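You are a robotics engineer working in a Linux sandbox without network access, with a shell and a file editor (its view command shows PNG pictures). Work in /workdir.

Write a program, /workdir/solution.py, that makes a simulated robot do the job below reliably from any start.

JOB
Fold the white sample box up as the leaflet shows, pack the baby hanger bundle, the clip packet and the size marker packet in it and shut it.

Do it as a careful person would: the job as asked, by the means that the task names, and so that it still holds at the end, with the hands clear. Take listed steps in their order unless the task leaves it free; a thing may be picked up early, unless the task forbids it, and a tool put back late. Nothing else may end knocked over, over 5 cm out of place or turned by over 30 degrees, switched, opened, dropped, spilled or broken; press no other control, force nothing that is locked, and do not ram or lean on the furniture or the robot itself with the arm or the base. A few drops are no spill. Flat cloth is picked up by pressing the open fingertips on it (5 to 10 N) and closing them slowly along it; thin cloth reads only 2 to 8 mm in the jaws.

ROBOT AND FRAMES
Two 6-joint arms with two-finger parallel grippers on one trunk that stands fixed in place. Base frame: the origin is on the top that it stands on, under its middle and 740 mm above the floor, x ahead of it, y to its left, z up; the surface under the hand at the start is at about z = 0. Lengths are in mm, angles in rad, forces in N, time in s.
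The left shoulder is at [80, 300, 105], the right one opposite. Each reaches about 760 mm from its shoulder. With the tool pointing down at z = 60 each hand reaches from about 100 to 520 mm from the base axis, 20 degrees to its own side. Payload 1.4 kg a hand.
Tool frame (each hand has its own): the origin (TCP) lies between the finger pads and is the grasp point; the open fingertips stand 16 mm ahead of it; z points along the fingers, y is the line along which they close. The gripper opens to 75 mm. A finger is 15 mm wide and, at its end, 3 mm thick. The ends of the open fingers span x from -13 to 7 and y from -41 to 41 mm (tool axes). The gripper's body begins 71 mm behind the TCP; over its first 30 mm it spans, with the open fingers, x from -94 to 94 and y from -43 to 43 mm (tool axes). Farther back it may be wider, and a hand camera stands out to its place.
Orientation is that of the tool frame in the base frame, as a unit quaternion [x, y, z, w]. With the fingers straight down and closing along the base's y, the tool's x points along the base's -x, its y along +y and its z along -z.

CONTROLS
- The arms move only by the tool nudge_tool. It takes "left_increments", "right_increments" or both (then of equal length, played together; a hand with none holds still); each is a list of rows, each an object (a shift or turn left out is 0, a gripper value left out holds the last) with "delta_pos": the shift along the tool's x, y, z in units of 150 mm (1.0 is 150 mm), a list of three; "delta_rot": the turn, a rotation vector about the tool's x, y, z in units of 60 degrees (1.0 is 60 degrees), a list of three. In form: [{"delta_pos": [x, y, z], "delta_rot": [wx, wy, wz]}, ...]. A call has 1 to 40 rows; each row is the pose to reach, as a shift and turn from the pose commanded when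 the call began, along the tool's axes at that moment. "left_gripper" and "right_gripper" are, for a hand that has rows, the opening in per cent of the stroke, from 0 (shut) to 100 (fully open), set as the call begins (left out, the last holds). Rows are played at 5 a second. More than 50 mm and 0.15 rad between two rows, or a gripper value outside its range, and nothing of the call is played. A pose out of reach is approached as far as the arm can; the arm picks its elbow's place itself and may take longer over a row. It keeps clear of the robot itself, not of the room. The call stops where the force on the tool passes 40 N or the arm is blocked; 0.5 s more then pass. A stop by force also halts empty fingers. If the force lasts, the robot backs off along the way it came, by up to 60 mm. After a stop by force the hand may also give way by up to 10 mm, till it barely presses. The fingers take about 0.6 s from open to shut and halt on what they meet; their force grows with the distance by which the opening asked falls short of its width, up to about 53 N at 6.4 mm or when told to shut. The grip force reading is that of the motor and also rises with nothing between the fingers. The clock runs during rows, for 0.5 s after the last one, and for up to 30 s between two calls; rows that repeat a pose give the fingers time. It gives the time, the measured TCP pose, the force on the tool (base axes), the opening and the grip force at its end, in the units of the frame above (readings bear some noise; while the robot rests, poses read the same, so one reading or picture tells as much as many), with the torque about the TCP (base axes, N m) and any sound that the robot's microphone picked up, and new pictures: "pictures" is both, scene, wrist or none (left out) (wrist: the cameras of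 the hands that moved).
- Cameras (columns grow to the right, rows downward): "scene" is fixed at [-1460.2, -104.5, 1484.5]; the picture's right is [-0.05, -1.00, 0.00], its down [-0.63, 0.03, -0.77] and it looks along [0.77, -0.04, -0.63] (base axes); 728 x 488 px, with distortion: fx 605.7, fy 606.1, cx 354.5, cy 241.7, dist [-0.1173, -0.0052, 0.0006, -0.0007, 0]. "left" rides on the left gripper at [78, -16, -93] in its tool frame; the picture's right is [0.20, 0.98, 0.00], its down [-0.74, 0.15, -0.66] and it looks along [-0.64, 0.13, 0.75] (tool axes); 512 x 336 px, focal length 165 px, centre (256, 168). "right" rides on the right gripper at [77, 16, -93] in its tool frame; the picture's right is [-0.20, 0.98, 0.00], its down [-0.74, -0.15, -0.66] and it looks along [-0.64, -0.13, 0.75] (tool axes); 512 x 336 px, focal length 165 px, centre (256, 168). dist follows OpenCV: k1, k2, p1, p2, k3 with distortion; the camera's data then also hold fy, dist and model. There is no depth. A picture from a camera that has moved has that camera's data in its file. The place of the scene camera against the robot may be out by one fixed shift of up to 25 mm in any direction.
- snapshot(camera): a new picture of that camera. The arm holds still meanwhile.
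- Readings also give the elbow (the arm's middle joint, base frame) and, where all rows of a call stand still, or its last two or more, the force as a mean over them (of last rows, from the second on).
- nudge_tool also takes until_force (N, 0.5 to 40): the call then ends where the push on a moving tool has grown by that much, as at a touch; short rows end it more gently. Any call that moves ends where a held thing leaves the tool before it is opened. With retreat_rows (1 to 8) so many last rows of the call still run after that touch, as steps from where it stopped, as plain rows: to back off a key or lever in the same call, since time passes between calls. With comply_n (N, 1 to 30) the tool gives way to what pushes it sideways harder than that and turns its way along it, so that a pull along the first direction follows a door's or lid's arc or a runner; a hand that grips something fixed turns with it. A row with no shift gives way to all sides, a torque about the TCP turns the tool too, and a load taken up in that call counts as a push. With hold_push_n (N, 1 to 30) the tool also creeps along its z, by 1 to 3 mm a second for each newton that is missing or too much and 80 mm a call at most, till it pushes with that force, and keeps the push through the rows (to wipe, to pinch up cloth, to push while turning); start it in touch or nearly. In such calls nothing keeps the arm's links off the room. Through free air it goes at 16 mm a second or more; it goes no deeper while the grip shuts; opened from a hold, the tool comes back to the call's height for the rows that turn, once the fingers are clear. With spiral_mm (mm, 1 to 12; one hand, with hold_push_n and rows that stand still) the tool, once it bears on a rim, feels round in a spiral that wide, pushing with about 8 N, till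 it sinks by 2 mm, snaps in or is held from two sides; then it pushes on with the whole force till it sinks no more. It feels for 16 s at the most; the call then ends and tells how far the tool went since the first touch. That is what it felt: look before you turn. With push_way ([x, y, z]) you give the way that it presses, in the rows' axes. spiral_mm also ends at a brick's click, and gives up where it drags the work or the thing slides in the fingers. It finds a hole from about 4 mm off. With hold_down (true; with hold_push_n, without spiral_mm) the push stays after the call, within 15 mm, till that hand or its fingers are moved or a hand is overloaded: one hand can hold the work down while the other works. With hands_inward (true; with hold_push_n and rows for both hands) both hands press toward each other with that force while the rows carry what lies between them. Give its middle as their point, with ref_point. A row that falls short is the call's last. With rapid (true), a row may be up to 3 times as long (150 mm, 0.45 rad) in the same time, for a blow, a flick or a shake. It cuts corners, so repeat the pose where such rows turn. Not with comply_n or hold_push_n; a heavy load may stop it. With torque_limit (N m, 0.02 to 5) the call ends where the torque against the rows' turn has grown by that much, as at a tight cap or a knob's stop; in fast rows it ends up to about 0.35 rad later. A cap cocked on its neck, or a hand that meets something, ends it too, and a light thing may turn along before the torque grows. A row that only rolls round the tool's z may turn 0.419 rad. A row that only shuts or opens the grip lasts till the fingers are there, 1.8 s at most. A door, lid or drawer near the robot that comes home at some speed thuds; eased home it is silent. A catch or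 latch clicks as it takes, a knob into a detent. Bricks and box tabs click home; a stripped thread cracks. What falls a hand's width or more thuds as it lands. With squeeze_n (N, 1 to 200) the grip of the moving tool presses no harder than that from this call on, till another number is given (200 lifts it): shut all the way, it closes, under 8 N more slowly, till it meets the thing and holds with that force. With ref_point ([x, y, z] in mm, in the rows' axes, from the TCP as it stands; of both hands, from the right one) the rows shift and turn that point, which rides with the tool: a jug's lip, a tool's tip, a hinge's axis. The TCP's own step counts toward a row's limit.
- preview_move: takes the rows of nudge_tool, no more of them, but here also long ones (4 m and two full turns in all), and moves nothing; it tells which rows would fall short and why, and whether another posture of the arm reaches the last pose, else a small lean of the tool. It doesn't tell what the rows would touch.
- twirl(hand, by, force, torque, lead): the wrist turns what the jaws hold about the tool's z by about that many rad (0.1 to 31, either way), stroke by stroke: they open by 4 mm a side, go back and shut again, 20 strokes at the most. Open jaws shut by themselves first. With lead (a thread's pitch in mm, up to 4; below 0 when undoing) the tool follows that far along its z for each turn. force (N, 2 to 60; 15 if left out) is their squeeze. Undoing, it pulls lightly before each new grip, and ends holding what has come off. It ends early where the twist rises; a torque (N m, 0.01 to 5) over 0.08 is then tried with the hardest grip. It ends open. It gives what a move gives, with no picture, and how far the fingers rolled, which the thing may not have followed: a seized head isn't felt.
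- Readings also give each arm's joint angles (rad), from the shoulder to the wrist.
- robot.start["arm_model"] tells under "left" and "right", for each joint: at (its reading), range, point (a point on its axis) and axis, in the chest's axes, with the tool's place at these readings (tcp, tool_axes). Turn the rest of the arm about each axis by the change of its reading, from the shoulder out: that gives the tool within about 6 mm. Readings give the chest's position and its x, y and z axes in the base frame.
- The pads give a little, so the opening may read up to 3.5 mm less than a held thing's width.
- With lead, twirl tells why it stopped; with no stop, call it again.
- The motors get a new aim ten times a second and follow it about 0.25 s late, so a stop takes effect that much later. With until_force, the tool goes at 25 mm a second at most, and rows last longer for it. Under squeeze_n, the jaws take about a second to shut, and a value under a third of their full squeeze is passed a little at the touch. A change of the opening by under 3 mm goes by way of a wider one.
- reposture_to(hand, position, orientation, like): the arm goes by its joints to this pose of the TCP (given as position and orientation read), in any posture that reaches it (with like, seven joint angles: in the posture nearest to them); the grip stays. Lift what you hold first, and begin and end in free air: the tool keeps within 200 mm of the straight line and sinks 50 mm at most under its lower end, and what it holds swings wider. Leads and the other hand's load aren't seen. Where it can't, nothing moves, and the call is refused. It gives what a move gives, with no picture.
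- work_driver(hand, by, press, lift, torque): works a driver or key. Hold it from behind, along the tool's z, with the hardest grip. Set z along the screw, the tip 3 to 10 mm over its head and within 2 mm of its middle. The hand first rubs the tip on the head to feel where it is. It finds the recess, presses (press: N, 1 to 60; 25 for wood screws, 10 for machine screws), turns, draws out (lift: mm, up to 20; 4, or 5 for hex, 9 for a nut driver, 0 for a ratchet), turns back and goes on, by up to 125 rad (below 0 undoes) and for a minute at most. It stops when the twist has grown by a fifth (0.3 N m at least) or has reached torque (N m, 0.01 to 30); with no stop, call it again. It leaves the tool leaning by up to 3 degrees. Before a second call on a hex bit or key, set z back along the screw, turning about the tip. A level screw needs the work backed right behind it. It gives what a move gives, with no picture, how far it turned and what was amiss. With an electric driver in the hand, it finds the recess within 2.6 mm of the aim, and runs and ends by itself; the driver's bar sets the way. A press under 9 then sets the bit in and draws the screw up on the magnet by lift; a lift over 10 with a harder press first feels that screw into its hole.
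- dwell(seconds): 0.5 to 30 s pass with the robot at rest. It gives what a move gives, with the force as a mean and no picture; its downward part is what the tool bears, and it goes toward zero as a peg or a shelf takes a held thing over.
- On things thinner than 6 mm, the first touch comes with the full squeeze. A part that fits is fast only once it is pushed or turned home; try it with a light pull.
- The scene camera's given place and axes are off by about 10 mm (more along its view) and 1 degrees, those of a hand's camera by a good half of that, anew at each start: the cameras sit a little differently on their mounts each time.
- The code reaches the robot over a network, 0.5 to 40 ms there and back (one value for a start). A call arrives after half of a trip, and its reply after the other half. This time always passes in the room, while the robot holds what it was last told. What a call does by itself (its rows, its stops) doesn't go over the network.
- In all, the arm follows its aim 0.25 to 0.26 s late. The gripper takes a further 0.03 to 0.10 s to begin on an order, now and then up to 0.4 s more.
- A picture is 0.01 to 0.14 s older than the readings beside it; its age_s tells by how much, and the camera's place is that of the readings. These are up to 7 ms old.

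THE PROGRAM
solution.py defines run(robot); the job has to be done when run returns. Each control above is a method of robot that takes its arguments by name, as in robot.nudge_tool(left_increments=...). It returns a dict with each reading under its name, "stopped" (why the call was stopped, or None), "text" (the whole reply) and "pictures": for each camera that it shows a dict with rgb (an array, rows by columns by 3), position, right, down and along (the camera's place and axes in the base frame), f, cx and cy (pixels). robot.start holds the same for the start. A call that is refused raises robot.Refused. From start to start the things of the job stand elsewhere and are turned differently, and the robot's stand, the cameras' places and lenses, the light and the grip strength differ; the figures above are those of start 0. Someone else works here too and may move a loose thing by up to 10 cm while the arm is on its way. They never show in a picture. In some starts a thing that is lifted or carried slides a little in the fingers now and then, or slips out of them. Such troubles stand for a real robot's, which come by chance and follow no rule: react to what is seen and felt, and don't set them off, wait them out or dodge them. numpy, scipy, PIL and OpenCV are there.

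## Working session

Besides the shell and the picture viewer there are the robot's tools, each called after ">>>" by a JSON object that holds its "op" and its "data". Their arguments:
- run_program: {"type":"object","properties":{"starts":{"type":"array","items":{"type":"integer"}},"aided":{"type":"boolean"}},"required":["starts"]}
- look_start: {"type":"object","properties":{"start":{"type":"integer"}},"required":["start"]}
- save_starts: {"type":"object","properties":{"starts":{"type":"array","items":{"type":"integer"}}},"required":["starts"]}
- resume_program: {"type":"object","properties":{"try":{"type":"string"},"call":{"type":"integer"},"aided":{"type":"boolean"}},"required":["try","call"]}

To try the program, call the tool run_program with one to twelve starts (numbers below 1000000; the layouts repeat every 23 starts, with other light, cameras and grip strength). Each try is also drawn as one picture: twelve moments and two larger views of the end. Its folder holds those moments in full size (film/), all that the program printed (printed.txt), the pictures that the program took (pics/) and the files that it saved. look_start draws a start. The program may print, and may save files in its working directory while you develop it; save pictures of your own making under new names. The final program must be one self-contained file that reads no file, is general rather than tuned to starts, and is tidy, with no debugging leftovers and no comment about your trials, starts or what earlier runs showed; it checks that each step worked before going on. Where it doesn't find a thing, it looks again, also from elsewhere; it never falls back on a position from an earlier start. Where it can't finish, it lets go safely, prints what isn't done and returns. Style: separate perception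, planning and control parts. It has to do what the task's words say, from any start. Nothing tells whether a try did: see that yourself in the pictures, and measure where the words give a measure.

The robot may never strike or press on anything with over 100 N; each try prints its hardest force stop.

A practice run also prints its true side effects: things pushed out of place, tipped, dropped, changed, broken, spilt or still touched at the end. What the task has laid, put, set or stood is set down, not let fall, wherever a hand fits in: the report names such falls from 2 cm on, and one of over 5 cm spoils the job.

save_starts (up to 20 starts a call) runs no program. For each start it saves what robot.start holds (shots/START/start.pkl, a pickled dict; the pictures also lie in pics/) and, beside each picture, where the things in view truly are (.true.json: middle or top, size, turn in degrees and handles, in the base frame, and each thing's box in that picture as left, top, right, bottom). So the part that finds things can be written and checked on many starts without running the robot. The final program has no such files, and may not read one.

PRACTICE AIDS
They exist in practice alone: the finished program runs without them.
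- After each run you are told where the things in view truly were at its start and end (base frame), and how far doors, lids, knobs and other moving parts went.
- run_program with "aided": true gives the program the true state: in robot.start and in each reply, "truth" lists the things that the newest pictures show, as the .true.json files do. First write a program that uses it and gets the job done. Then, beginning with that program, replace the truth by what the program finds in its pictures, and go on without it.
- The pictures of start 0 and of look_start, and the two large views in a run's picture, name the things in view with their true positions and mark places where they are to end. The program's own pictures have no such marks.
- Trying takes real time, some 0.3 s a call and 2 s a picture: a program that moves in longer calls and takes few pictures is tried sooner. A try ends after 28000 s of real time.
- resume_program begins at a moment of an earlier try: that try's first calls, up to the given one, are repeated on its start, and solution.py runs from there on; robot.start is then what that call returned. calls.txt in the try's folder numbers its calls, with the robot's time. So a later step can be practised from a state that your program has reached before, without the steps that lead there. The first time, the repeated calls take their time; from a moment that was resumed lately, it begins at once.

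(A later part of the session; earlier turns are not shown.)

```bash
cd /workdir && wc -l src/*.py && cat exp/y1.py && cat dev.sh
```

```text
   408 src/a_geometry.py
   494 src/b_perception.py
   793 src/c_planning.py
   206 src/d_control.py
   154 src/e_looking.py
   392 src/f_skills.py
   185 src/g_job.py
  2632 total
def experiment(job):
    w,rig,H=job.world,job.rig,job.hands
    rig.recover_commands(['right']);D.th={k:v for k,v in D.th.items() if k=='leaflet'}
    rig.robot.snapshot(camera='scene');H.right.stay(opening=30,hold=2);H.right.move(shift(z=55)@H.right.aim)
    for c in('scene','right','left'): rig.robot.snapshot(camera=c)
    say({n:t['now'] for n,t in D.th.items() if 'now' in t},[(n,UV(true_place(n))) for n in ITEMS if n in D.th])
    w.box=true_box().folded({n:v for n,v in (dict.fromkeys(SIDES+FRONT+FRONT_EARS+WINGS+BACK_EARS,88)|{'tuck':58}).items() if n not in D.th})
    w.items={n:true_place(n) for n in ITEMS if n in D.th}
    job.eyes.look({'back wall':20,'tuck':20});job.bring(CLOSING_PLACE,closing_choices)
    checkpoint('a');H.push_lid();job.eyes.look({'back wall':20,'lid':30,'tuck':15});checkpoint('b');H.tuck_in();rig.view('scene');rig.view('right')
#!/bin/sh
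# usage: dev.sh "python statements for CFG" [experiment file]
cd /workdir; cat src/[a-g]_*.py exp/dev.py $2 > solution.py; echo "CFG.update($1)" >> solution.py; python3 -m py_compile solution.py
```

>>> {"op": "resume_program", "data": {"try": "052_start12", "call": 469, "aided": true}}

```text
start 12: the program ran to its end; ended at 1118 s after 54 calls; force stops 0; side effects: samples flap is still touched; picture: runs/062_start12/film.png
truly, at the start (base frame, mm): white sample box middle [320.0, -315.0, 2.0], turned 53.0 degrees; baby hanger bundle middle [210.0, 102.0, 8.0], turned 49.0 degrees; white sample box inside top [319.0, -314.0, 3.0], turned 53.0 degrees; clip packet middle [310.0, 314.0, 9.0], turned -21.0 degrees; size marker packet middle [537.0, -549.0, 9.0], turned -139.0 degrees; white sample box right side middle [405.0, -203.0, 2.0], turned to 0.0 degrees (shut 90.0, open 0.0); white sample box front wall middle [417.0, -388.0, 2.0], turned to -0.0 degrees (shut 90.0, open 0.0); white sample box right front ear middle [499.0, -274.0, 2.0], turned to -0.0 degrees (shut 90.0, open 0.0); white sample box wall top middle [443.0, -408.0, 2.0], turned to -0.0 degrees (shut 90.0, open 0.0); white sample box inner wall middle [468.0, -427.0, 2.0], turned to -0.0 degrees (shut 90.0, open 0.0); white sample box back wall middle [224.0, -242.0, 2.0], turned to -0.0 degrees (shut 90.0, open 0.0); white sample box right back ear middle [311.0, -132.0, 2.0], turned to 0.0 degrees (shut 90.0, open 0.0); leaflet middle [572.0, -137.0, 133.0], turned -34.0 degrees; white sample box left side middle [236.0, -427.0, 2.0], turned to 0.0 degrees (shut 90.0, open 0.0); white sample box left front ear middle [330.0, -498.0, 2.0], turned to -0.0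 degrees (shut 90.0, open 0.0); white sample box left back ear middle [142.0, -356.0, 2.0], turned to 0.0 degrees (shut 90.0, open 0.0)
truly, at the end (base frame, mm): white sample box middle [271.0, -279.0, 2.0], turned 26.0 degrees; baby hanger bundle middle [210.0, 102.0, 8.0], turned 49.0 degrees; clip packet middle [310.0, 314.0, 9.0], turned -21.0 degrees; size marker packet middle [559.0, -602.0, 9.0], turned -133.0 degrees; white sample box lid flap middle [282.0, -302.0, 201.0], turned to 70.1 degrees (shut 90.0, open 0.0); white sample box right lid wing middle [357.0, -211.0, 124.0], turned to 89.6 degrees (shut 90.0, open 0.0); white sample box lid middle [251.0, -239.0, 133.0], turned to 31.7 degrees (shut 90.0, open 0.0); white sample box wall top middle [309.0, -359.0, 60.0], turned to 82.5 degrees (shut 90.0, open 0.0); white sample box right side middle [372.0, -231.0, 31.0], turned to 89.1 degrees (shut 90.0, open 0.0); white sample box inner wall middle [308.0, -356.0, 32.0], turned to 96.7 degrees (shut 90.0, open 0.0); white sample box front wall middle [311.0, -362.0, 31.0], turned to 89.6 degrees (shut 90.0, open 0.0); white sample box left lid wing middle [166.0, -303.0, 124.0], turned to 94.7 degrees (shut 90.0, open 0.0); white sample box right back ear middle [307.0, -164.0, 31.0], turned to 90.0 degrees (shut 90.0, open 0.0); white sample box back wall middle [231.0, -197.0, 31.0], turned to 90.4 degrees (shut 90.0, open 0.0); white sample box left side middle [170.0, -328.0, 31.0], turned to 89.1 degrees (shut 90.0, open 0.0); white sample box left back ear middle [158.0, -236.0, 31.0], turned to 90.0 degrees (shut 90.0, open 0.0)
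truly, parts that move: white sample box right side turns from 90 (shut) to 0 (open) degrees: 0 at the start, 0 to 89.1 on the way, 89.1 at the end; white sample box front wall turns from 90 (shut) to 0 (open) degrees: -0 at the start, -0 to 90 on the way, 89.6 at the end; white sample box right front ear turns from 90 (shut) to 0 (open) degrees: -0 at the start, -0 to -0 on the way, -0 at the end; white sample box wall top turns from 90 (shut) to 0 (open) degrees: -0 at the start, -0 to 85.4 on the way, 82.5 at the end; white sample box inner wall turns from 90 (shut) to 0 (open) degrees: -0 at the start, -0 to 96.7 on the way, 96.7 at the end; white sample box back wall turns from 90 (shut) to 0 (open) degrees: -0 at the start, -0 to 90.4 on the way, 90.4 at the end; white sample box right back ear turns from 90 (shut) to 0 (open) degrees: 0 at the start, 0 to 90 on the way, 90 at the end; white sample box left side turns from 90 (shut) to 0 (open) degrees: 0 at the start, 0 to 89.1 on the way, 89.1 at the end
88 BAD look err(-1.2 1.6 0.4) fw90-3 lfe0+88 rfe0+88 rbe85+3
105 BAD look err(-0.8 0.9 -0.2) llw95+4 rlw90+4 rfe0+88
127   !! right hand out of reach, approached as far as the arm can: row 14 (row 14: the arm can't take that pose from this posture; short by 10.0 mm and 0.035 rad)
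128 FAIL step 2 Failure('a move fell short') [('experiment', 2779), ('look', 2004), ('travel', 1877), ('play', 1865), ('send', 1773)]
128 sim 1118 real 125 cpu 10 mem 221
```

```bash
cd /workdir && cat runs/062_start12/full.txt | cut -c1-220 | tail -70
```

```text
93   r:take_wall:2318 tip[111 29 37] e[0 -1 2]0d F[0 0 2] g35.8 
94   r:pinch:2087 tip[113 28 37] e[2 -2 1]1d F[0 -2 5] g2.1 (504 -33 30)
95   r:slide:2331 tip[113 29 37] e[3 -3 1]1d F[4 -3 3] g2.1 (393 -14 26)
96   r:leave_wall:2322 tip[112 29 36] e[2 -2 1]1d F[4 -2 1] g28.2 
97   r:leave_wall:2323 tip[114 29 86] e[4 -2 -1]1d F[0 0 -2] g28.2 
99    read [99] agree 0.83/105 doubt x0.9 y1.1 w0.3 err(-0.1 1.8 -0.0) fw90-6 lfe0+88 rfe0+88 cpu0.1
100   r:travel:1877 tip[11 39 73] e[3 -2 0]1d F[4 -2 1] g28.2 
102    read [99, 102] agree 0.75/197 doubt x0.7 y1.0 w0.2 err(-0.7 0.5 -0.2) rlw90+4 rfe0+88 cpu0.1
103   r:travel:1877 tip[-33 42 129] e[-1 1 3]1d F[2 0 2] g28.2  lfe=90
105    read [99, 102, 105] agree 0.80/322 doubt x0.6 y0.7 w0.1 err(-0.8 0.9 -0.2) llw95+4 rlw90+4 rfe0+88 cpu0.1
105 BAD look err(-0.8 0.9 -0.2) llw95+4 rlw90+4 rfe0+88
105  > push_lid
105    choice 0.3 Style(along=45, lean=15, flip=1)
105    choice 0.0 LidWay(along=70, yaw=0, roll=-100, pitches=(45, 40))
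106   r:travel:1877 tip[-46 -86 82] e[0 1 -3]1d F[-2 4 -2] g36.1 
109   r:take_wall:2318 tip[-48 -88 34] e[-2 -1 -1]0d F[1 1 2] g36.1 
110   r:pinch:2087 tip[-48 -89 34] e[-1 -1 -2]0d F[-1 1 4] g9.3 (393 -13 26) iw=97
111   l:travel:1877 tip[70 321 155] e[0 0 1]1d F[-1 -2 3] g0.0 
111  > swing_lid  
112   l:swing_lid:2340 tip[68 292 134] e[-2 1 -4]1d F[-1 1 3] g0.0 
113   l:swing_lid:2340 tip[68 262 170] e[-2 -2 -4]0d F[0 5 -3] g0.0 (394 -13 26) l=-0 t=59
114   l:swing_lid:2340 tip[67 228 197] e[-2 1 -6]1d F[0 4 -4] g0.0  bw=52 l=2
115   l:swing_lid:2340 tip[67 187 223] e[-2 0 -2]1d F[1 4 -5] g0.0  bw=62 l=3 lbe=88
116   l:swing_lid:2340 tip[67 143 243] e[-2 0 4]1d F[0 5 -4] g0.0  bw=69 l=4
117   l:swing_lid:2340 tip[67 94 249] e[-2 -2 5]1d F[0 6 -4] g0.0  bw=80 l=6 lbe=89
118   l:swing_lid:2340 tip[66 58 247] e[-3 0 6]1d F[1 8 -4] g0.0  bw=86 l=7
119   l:swing_lid:2340 tip[66 24 235] e[-3 0 4]1d F[0 9 -4] g0.0  bw=90 l=12 t=69 lbe=90
120   l:swing_lid:2340 tip[64 -8 219] e[-4 -1 4]1d F[1 9 -4] g0.0  l=15 t=83
121   r:push_lid:2369 tip[-48 -88 33] e[-2 -2 -3]0d F[0 0 2] g30.0 (395 -14 26) wt=82
122   r:push_lid:2370 tip[-47 -191 74] e[0 0 -1]0d F[-1 4 -2] g30.0  rbe=90
122  > swing_lid   
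123   l:swing_lid:2340 tip[64 -30 206] e[-4 -1 8]2d F[0 11 -1] g0.0  l=23 t=81
124   l:swing_lid:2340 tip[64 -54 195] e[-4 -4 18]3d F[0 9 -1] g0.0  l=31 t=70
126    read [126] agree 0.94/61 doubt x4.6 y1.0 w0.2 bw12.0 l2.0 t12.0 err(2.6 -0.2 0.0) bw90-4 l31+13 t70-10 llw95+4 lbe90-6 rlw90+4 rfe0+88 rbe90-4 cpu0.2
127   !! right hand out of reach, approached as far as the arm can: row 14 (row 14: the arm can't take that pose from this posture; short by 10.0 mm and 0.035 rad)
128   r:travel:1877 tip[-90 -58 456] e[0 0 0]0d F[0 0 0] g30.0 (394 -13 26)
128 FAIL step 2 Failure('a move fell short') [('experiment', 2779), ('look', 2004), ('travel', 1877), ('play', 1865), ('send', 1773)]
128 Traceback (most recent call last):
  File "solution.py", line 2757, in run
    if 'experiment' in globals() and resumed: experiment(job)
                                              ~~~~~~~~~~^^^^^
  File "solution.py", line 2779, in experiment
    checkpoint('a');H.push_lid();job.eyes.look({'back wall':20,'lid':30,'tuck':15});checkpoint('b');H.tuck_in();rig.view('scene');rig.view('right')
                                 ~~~~~~~~~~~~~^^^^^^^^^^^^^^^^^^^^^^^^^^^^^^^^^^^^^
  File "solution.py", line 2674, in <lambda>
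    old=getattr(cls,name);setattr(cls,name,lambda *a,**k:f(old,*a,**k))
                                                         ~^^^^^^^^^^^^
  File "solution.py", line 2703, in _
    old(s,*a,**k);txt,bad=box_error(s.world.box)
    ~~~^^^^^^^^^^
  File "solution.py", line 2004, in look
    arm.travel(taken[-1])
    ~~~~~~~~~~^^^^^^^^^^^
  File "solution.py", line 1877, in travel
    self.play(free_path(self.rig.world, self.hand, self.goal, goal, widest, load), opening, hold=1)
    ~~~~~~~~~^^^^^^^^^^^^^^^^^^^^^^^^^^^^^^^^^^^^^^^^^^^^^^^^^^^^^^^^^^^^^^^^^^^^^^^^^^^^^^^^^^^^^^
  File "solution.py", line 1865, in play
    self.rig.send({self.hand: rows + rows[-1:] * hold}, **options)
    ~~~~~~~~~~~~~^^^^^^^^^^^^^^^^^^^^^^^^^^^^^^^^^^^^^^^^^^^^^^^^^
  File "solution.py", line 2674, in <lambda>
    old=getattr(cls,name);setattr(cls,name,lambda *a,**k:f(old,*a,**k))
                                                         ~^^^^^^^^^^^^
  File "solution.py", line 2679, in _
    try: old(s,rows,**o)
         ~~~^^^^^^^^^^^^
  File "solution.py", line 1773, in send
    raise Failure('a move fell short')
<run_path>.Failure: a move fell short

128 sim 1118 real 125 cpu 10 mem 221
```

```bash
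cd /workdir && cat src/d_control.py src/e_looking.py
```

```text
# ======================================================================================
# Control
# ======================================================================================

FRICTION_BAND = np.radians([0.35, 0.9, 0.95, 0.85, 0.75, 0.75])
MOST_TRIM = np.radians(1.5)
ROW_SHIFT, ROW_TURN, ROW_GIVE, ROWS_A_SECOND, ROWS_A_CALL = 45.0, 8.0, 20.0, 5, 40
WRIST_LAG = 0.085
FULL_SQUEEZE = 200


class Stopped(Failure):
    """The robot ended a move at a jolt, or because something slid out from between the fingers."""


class Rig:
    """The link to the robot: it sends rows, and keeps the readings of both arms."""

    def __init__(self, robot, world):
        self.robot, self.world, self.clicks = robot, world, 0
        self.arms = {hand: Arm(self, hand) for hand in HANDS}
        self.wait(0.5)
        self.restart()

    def take(self, reply):
        for hand, arm in self.arms.items():
            arm.update(reply)
            self.world.bodies[hand] = standing_spheres(hand, arm.joints, arm.opening)
        self.clicks += sum(line.count('click') for line in reply['text'].splitlines() if 'heard' in line)
        return reply

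    def restart(self):
        for arm in self.arms.values():
            arm.restart()

    def wait(self, seconds):
        self.take(self.robot.dwell(seconds=seconds))

    def view(self, camera):
        """A picture, taken once the soft arm has come to rest."""
        self.wait(0.5)
        picture = self.robot.snapshot(camera=camera)['pictures'][camera]
        if camera not in HANDS:
            return View(picture, self.world.screens())
        arm = self.arms[camera]
        return View(picture, self.world.screens(camera), camera, arm.read, arm.opening)

    def nudge(self, rows, **options):
        """Play commanded poses, a list for each hand that moves."""
        for hand, poses in rows.items():
            steps = inverse(self.arms[hand].command) @ np.array(poses)
            turns = np.degrees(rotation_vector(steps[:, :3, :3])) / 60
            options[f'{hand}_increments'] = [{'delta_pos': (step[:3, 3] / 150).tolist(), 'delta_rot': turned.tolist()}
                                             for step, turned in zip(steps, turns)]
        try:
            reply = self.take(self.robot.nudge_tool(**options))
        except self.robot.Refused as refusal:
            raise Failure(f'a move was refused: {refusal}')
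        for hand, poses in rows.items():
            self.arms[hand].command = poses[-1]
        if reply['stopped']:
            self.restart()
        return reply

    def send(self, rows, **options):
        """Play any number of rows. A stop, or a row that falls short by much, is a Failure."""
        count = max(map(len, rows.values()))
        rows = {hand: poses + poses[-1:] * (count - len(poses)) for hand, poses in rows.items()}
        for first in range(0, count, ROWS_A_CALL):
            reply = self.nudge({hand: poses[first:first + ROWS_A_CALL] for hand, poses in rows.items()}, **options)
            if reply['stopped']:
                raise Stopped(f'a move was {reply["stopped"]}')
            for distance, angle in re.findall(r'short by ([\d.]+) mm and ([\d.]+) rad', reply['text']):
                if float(distance) > 3 or float(angle) > 0.07:
                    self.recover_commands(rows)
                    raise Failure('a move fell short')

    def recover_commands(self, hands):
        """After a row that fell short the commanded pose is unknown; any stop makes it the measured one."""
        for way in (-1, 1, -1, 1):
            if self.nudge({hand: [self.arms[hand].command @ shift(z=12 * way)] for hand in hands}, until_force=0.5)['stopped']:
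                break
        self.restart()


class Arm:
    """One arm, commanded in true poses: the errors of its readings, its friction and its give are made up for."""

    def __init__(self, rig, hand):
        self.rig, self.hand, self.trim = rig, hand, np.zeros(6)
        self.read = self.opening = self.force = self.moment = None
        self.goal = self.lead = self.give = self.command = None

    def update(self, reply):
        hand = self.hand
        rotation = Rotation.from_quat(reply[f'{hand}_orientation']).as_matrix()
        self.read = joints_for(hand, pose(rotation, reply[f'{hand}_position']))
        self.opening = reply[f'{hand}_grip_width']
        self.force, self.moment = np.array(reply[f'{hand}_ft_force']), np.array(reply[f'{hand}_moment'])

    def restart(self):
        """Take it that the arm is commanded to where it stands."""
        self.goal, self.lead, self.give = self.joints, np.zeros(6), np.zeros(6)
        self.command = tool_pose(self.hand, self.read)

    @property
    def errors(self):
        return self.rig.world.errors[self.hand]

    @property
    def joints(self):
        return self.read + joint_errors(self.hand, self.read, self.errors)

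    @property
    def tool(self):
        return base_error(self.hand, self.errors) @ tool_pose(self.hand, self.joints)

    @property
    def aim(self):
        return base_error(self.hand, self.errors) @ tool_pose(self.hand, self.goal)

    @property
    def pushing(self):
        return self.give.any()

    def postures(self, poses):
        postures = joints_for(self.hand, inverse(base_error(self.hand, self.errors)) @ np.asarray(poses))
        if np.isnan(postures).any():
            raise Failure(f'the {self.hand} hand cannot reach where it is needed')
        return postures

    def line(self, poses, speed=120.0, spin=35.0):
        """Joint angles, one set a row, along straight lines through the poses; the sluggish wrist is sent ahead."""
        rows, last = [], self.aim
        for target in np.reshape(poses, (-1, 4, 4)):
            distance, angle = gap(last, target)
            count = max(1, int(np.ceil(ROWS_A_SECOND * max(distance / speed, angle / spin) - 1e-6)))
            rows += [between(last, target, (k + 1) / count) for k in range(count)]
            last = target
        path = self.postures(rows)
        path[:-1, 3:] += WRIST_LAG * ROWS_A_SECOND * np.diff(path[:, 3:], axis=0)
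        return path

    def commands(self, path, push=None):
        """Commanded poses for a joint path. Push, a force and the point of the tool that exerts it, changes by steps."""
        rows, path = [], list(path)
        while path:
            q = path.pop(0)
            wanted = np.zeros(6) if push is None else joint_give(self.hand, q, *push)
            change = gap(*tool_pose(self.hand, q + np.array([self.give, wanted])))[0]
            self.give = wanted if change <= ROW_GIVE else self.give + (wanted - self.give) * ROW_GIVE / change
            if change > ROW_GIVE and not path:
                path = [q]
            self.goal, self.lead = q, np.clip(self.lead + 3 * (q - self.goal), -FRICTION_BAND, FRICTION_BAND)
            reading = q - joint_errors(self.hand, q, self.errors) + self.trim + self.lead + self.give
            target = tool_pose(self.hand, np.clip(reading, JOINT_LOW + 0.015, JOINT_HIGH - 0.015))
            last = rows[-1] if rows else self.command
            distance, angle = gap(last, target)
            count = int(max(distance / ROW_SHIFT, angle / ROW_TURN)) + 1
            rows += [between(last, target, (i + 1) / count) for i in range(count)]
        return rows

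    def play(self, path, opening=None, squeeze=FULL_SQUEEZE, push=None, hold=0):
        """Run along a joint path and stand for hold more rows; the jaws move as it begins."""
        rows, options = self.commands(path, push), {}
        if opening is not None:
            options = {f'{self.hand}_gripper': float(np.clip(100 * opening / STROKE, 0, 100)), 'squeeze_n': squeeze}
        self.rig.send({self.hand: rows + rows[-1:] * hold}, **options)

    def move(self, poses, speed=120.0, spin=35.0, **options):
        self.play(self.line(poses, speed, spin), **options)

    def stay(self, **options):
        self.play([self.goal], **options)

    def travel(self, goal, opening=None, load=()):
        """Go through free air to a pose or a posture, and note for the next moves how far off the arm comes to rest."""
        goal = self.postures(goal) if goal.ndim == 2 else goal
        widest = max(self.opening, opening or 0)
        self.play(free_path(self.rig.world, self.hand, self.goal, goal, widest, load), opening, hold=1)
        self.trim = np.clip(self.trim + 0.7 * (self.goal - self.joints), -MOST_TRIM, MOST_TRIM)

    def land(self, target, way):
        """Set the fingertips down gently. They stay where they first touch, so a miss along a way is made good in the air."""
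        offset = np.zeros(3)
        for attempt in range(3):
            if attempt:
                self.move([shift(z=12) @ self.aim, shift(*offset + 9 * Z) @ target], speed=60)
            self.move([shift(*offset + height * Z) @ target for height in (5, -3)], speed=40)
            miss = (apply(self.tool, FINGERTIP) - apply(target, FINGERTIP)) @ way
            if abs(miss) < 2.2:
                break
            offset -= 0.8 * miss * way

    def lacking(self, target, point, ways):
        """The added force, along some ways, that should bring a point of the tool to where a pose has it."""
        ways, miss = np.array(ways), apply(target, point) - apply(self.tool, point)
        return ways.T @ np.linalg.solve(ways @ compliance(self.hand, self.joints, point) @ ways.T, ways @ miss)

    def follow(self, target, force, limit, point=FINGERTIP, ways=(X, Y, Z), **options):
        """Move to a pose against a load. Gives the force that would have made the point of the tool arrive."""
        self.move(target, push=(force, point), **options)
        force = force + self.lacking(target, point, ways)
        return force * min(1.0, limit / max(np.linalg.norm(force), 1e-6))


# ======================================================================================
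# Looking: from where, and what follows from it
# ======================================================================================

PAN_BEARINGS = {'right': (-75, -35, 5, 45), 'left': (-70, -30, 10)}
CALIBRATION_VIEWS = {'right': (10, (130, 330)), 'left': (6, (200, 520))}


class Eyes:
    """Takes pictures from chosen places and keeps the world up to date."""

    def __init__(self, rig):
        self.rig, self.world, self.arms = rig, rig.world, rig.arms
        self.surveyed = []

    def pan(self, hand, spread=0):
        """Views all round from near the arm's base, starting with the nearest."""
        arm, views = self.arms[hand], []
        bearings = np.array(PAN_BEARINGS[hand]) + spread
        for bearing in bearings[::1 if np.degrees(arm.joints[0]) < bearings.mean() else -1]:
            arm.travel(pan_posture(hand, bearing), STROKE)
            views.append(self.rig.view(hand))
        return views

    def survey(self):
        """Find the blank and the leaflet, and learn from the blank's outline how far each arm's readings are off."""
        world, views = self.world, []
        for spread in (0, -18, 12):
            views += self.pan('right', spread)
            fit = find_blank(views, world.errors, work_place(480, -80, 0))
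            if fit.agreement() > 0.5:
                break
        else:
            raise Failure('the flat box is not to be seen')
        world.box, world.errors = fit.box, fit.errors
        self.surveyed = views + self.pan('left') + [self.rig.view('scene')]
        world.leaflet = find_leaflet(self.surveyed, world.errors, world.box, work_place(470, 285, -43), 140)
        for hand in ('right', 'left'):
            self.calibrate(hand)
            self.arms[hand].travel(rest_posture(hand))
        world.leaflet = find_leaflet(self.surveyed, world.errors, world.box, world.leaflet, 0)

    def calibrate(self, hand):
        """Look at the flat box from the postures that tell most about a hand's errors; the right hand places the box."""
        world, arm, (count, distances) = self.world, self.arms[hand], CALIBRATION_VIEWS[hand]
        views = [view for view in self.surveyed if view.hand == hand]

        def unknowns():
            return Unknowns(world.box, world.errors, (), 30.0 if hand == 'right' else 0.3, views)

        def fitted(reaches):
            fit = Fit(unknowns(), views, world.leaflet, reaches)
            world.box, world.errors = fit.box, fit.errors
            return fit

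        postures = view_postures(world, views[0], apply(world.box.place, (0, 60, 0)), arm.joints, distances, 90)
        gains = view_gains(world, views[0], unknowns(), postures)
        measures, taken = tip_measures(views[0], postures, world.box), []
        for _ in range(2):
            information, chosen = fitted((18, 10, 4)).information, []
            for _ in range(count // 2):
                chosen.append(best_view(information, gains, measures, view_costs(postures, arm.joints, taken, 0.03)))
                information = information + gains[chosen[-1]]
                taken.append(postures[chosen[-1]])
            while chosen:
                arm.travel(postures[chosen.pop(travel_cost(postures[chosen], arm.joints).argmin())], STROKE)
                views.append(self.rig.view(hand))
                self.surveyed.append(views[-1])
        if fitted((12, 6, 3, 2, 2)).agreement() < 0.5:
            raise Failure(f'the pictures of the {hand} hand do not agree on where the box is')

    def read(self, views, spans):
        """Fit the box to some views; where they do not show it as expected, search round that place."""
        world = self.world
        fit = read_box(views, world.errors, world.box, world.leaflet, spans)
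        if fit.agreement() < 0.5:
            sights = [card_sight(view, world.errors, placed_shape(world.leaflet, LEAFLET)) for view in views]
            place = search_place(sights, world.box.shape(), world.box.place, 130, 35, 14, 3)[0]
            other = read_box(views, world.errors, world.box.moved(place), world.leaflet, spans)
            return max(fit, other, key=Fit.agreement)
        return fit

    def look(self, spans=None, hand='right'):
        """Measure the box's place and the creases in spans, from as many places as that takes."""
        world, arm, spans = self.world, self.arms[hand], spans or {}
        wanted = {'x': 1.0, 'y': 1.0, 'yaw': 0.4} | dict.fromkeys(spans, 2.5)
        views, taken = [self.rig.view(hand)], [arm.joints]
        for more in range(3, -1, -1):
            fit = self.read(views, spans)
            sure = all(fit.doubt[name] < most for name, most in wanted.items())
            surprise = max([abs(fit.box.angles[name] - world.box.angles[name]) for name in spans], default=-1)
            if not more or (sure and fit.agreement() > 0.55 and len(views) > (surprise >= 0) + (surprise > 20)):
                break
            box = fit.box if fit.agreement() > 0.4 else world.box
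            unknowns = Unknowns(box, world.errors, fit.creases)
            focus = np.mean([box.crease(name)[:3, 3] for name in spans] + [box.place[:3, 3]], 0)
            postures = view_postures(world, views[0], focus, arm.joints, (140, 300), 24 + more)
            measures = np.diag([1 / wanted.get(name, 1e3) for name in unknowns.names])
            gains = view_gains(world, views[0], unknowns, postures)
            taken.append(postures[best_view(fit.information, gains, measures, view_costs(postures, arm.joints, taken, 0.5))])
            arm.travel(taken[-1])
            views.append(self.rig.view(hand))
        if fit.agreement() < 0.4:
            raise Failure('the box is not to be seen')
        world.box = fit.box

    def glance(self, hand):
        """Make sure, just before touching the box, that it still lies where it was seen."""
        world = self.world
        fit = read_box([self.rig.view(hand)], world.errors, world.box, world.leaflet, {}, 6.0)
        distance, angle = gap(fit.box.place, world.box.place)
        if fit.weights.sum() > 40 and (fit.agreement() < 0.35 or distance > 7 or angle > 3):
            raise Failure('the box is not where it was')

    def spot(self, name, views, hidden_by=()):
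        """Note where some views show a thing. Tells whether any does."""
        sights = [item_sight(view, self.world.errors, name, hidden_by) for view in views]
        spots = [(size * (1 if sight.view.hand else 0.3), index, place)
                 for index, sight in enumerate(sights) for size, place in item_spots(sight, name)]
        for _, index, guess in sorted(spots, key=lambda spot: -spot[0])[:4]:
            place = find_item(sights[index], name, guess, 30)
            if place is not None:
                self.world.items[name] = place
                return True
        return False

    def search(self, name):
        """Look all round for a thing."""
        self.world.items.pop(name, None)
        for spread in (0, 20, -20):
            for hand in HANDS:
                if self.spot(name, self.pan(hand, spread)):
                    return
            if self.spot(name, [self.rig.view('scene')]):
                return
        raise Failure(f'the {name} is not to be seen')

    def check(self, hand, name):
        """Measure a thing's place from just above where it was seen."""
        world, view = self.world, self.rig.view(hand)
        sight = item_sight(view, world.errors, name, placed_shape(world.box.place, world.box.shape()[1:]))
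        place = find_item(sight, name, world.items[name], 25)
        if place is not None:
            world.items[name] = place
        elif not self.spot(name, [view]):
            self.search(name)

    def inspect(self, hand, name):
        """Measure a thing's place from as near and as steep as a hand's camera gets."""
        arm, camera = self.arms[hand], next(view for view in self.surveyed if view.hand == hand)
        arm.travel(steep_view(self.world, camera, self.world.items[name][:3, 3], arm.joints), STROKE)
        self.check(hand, name)
```

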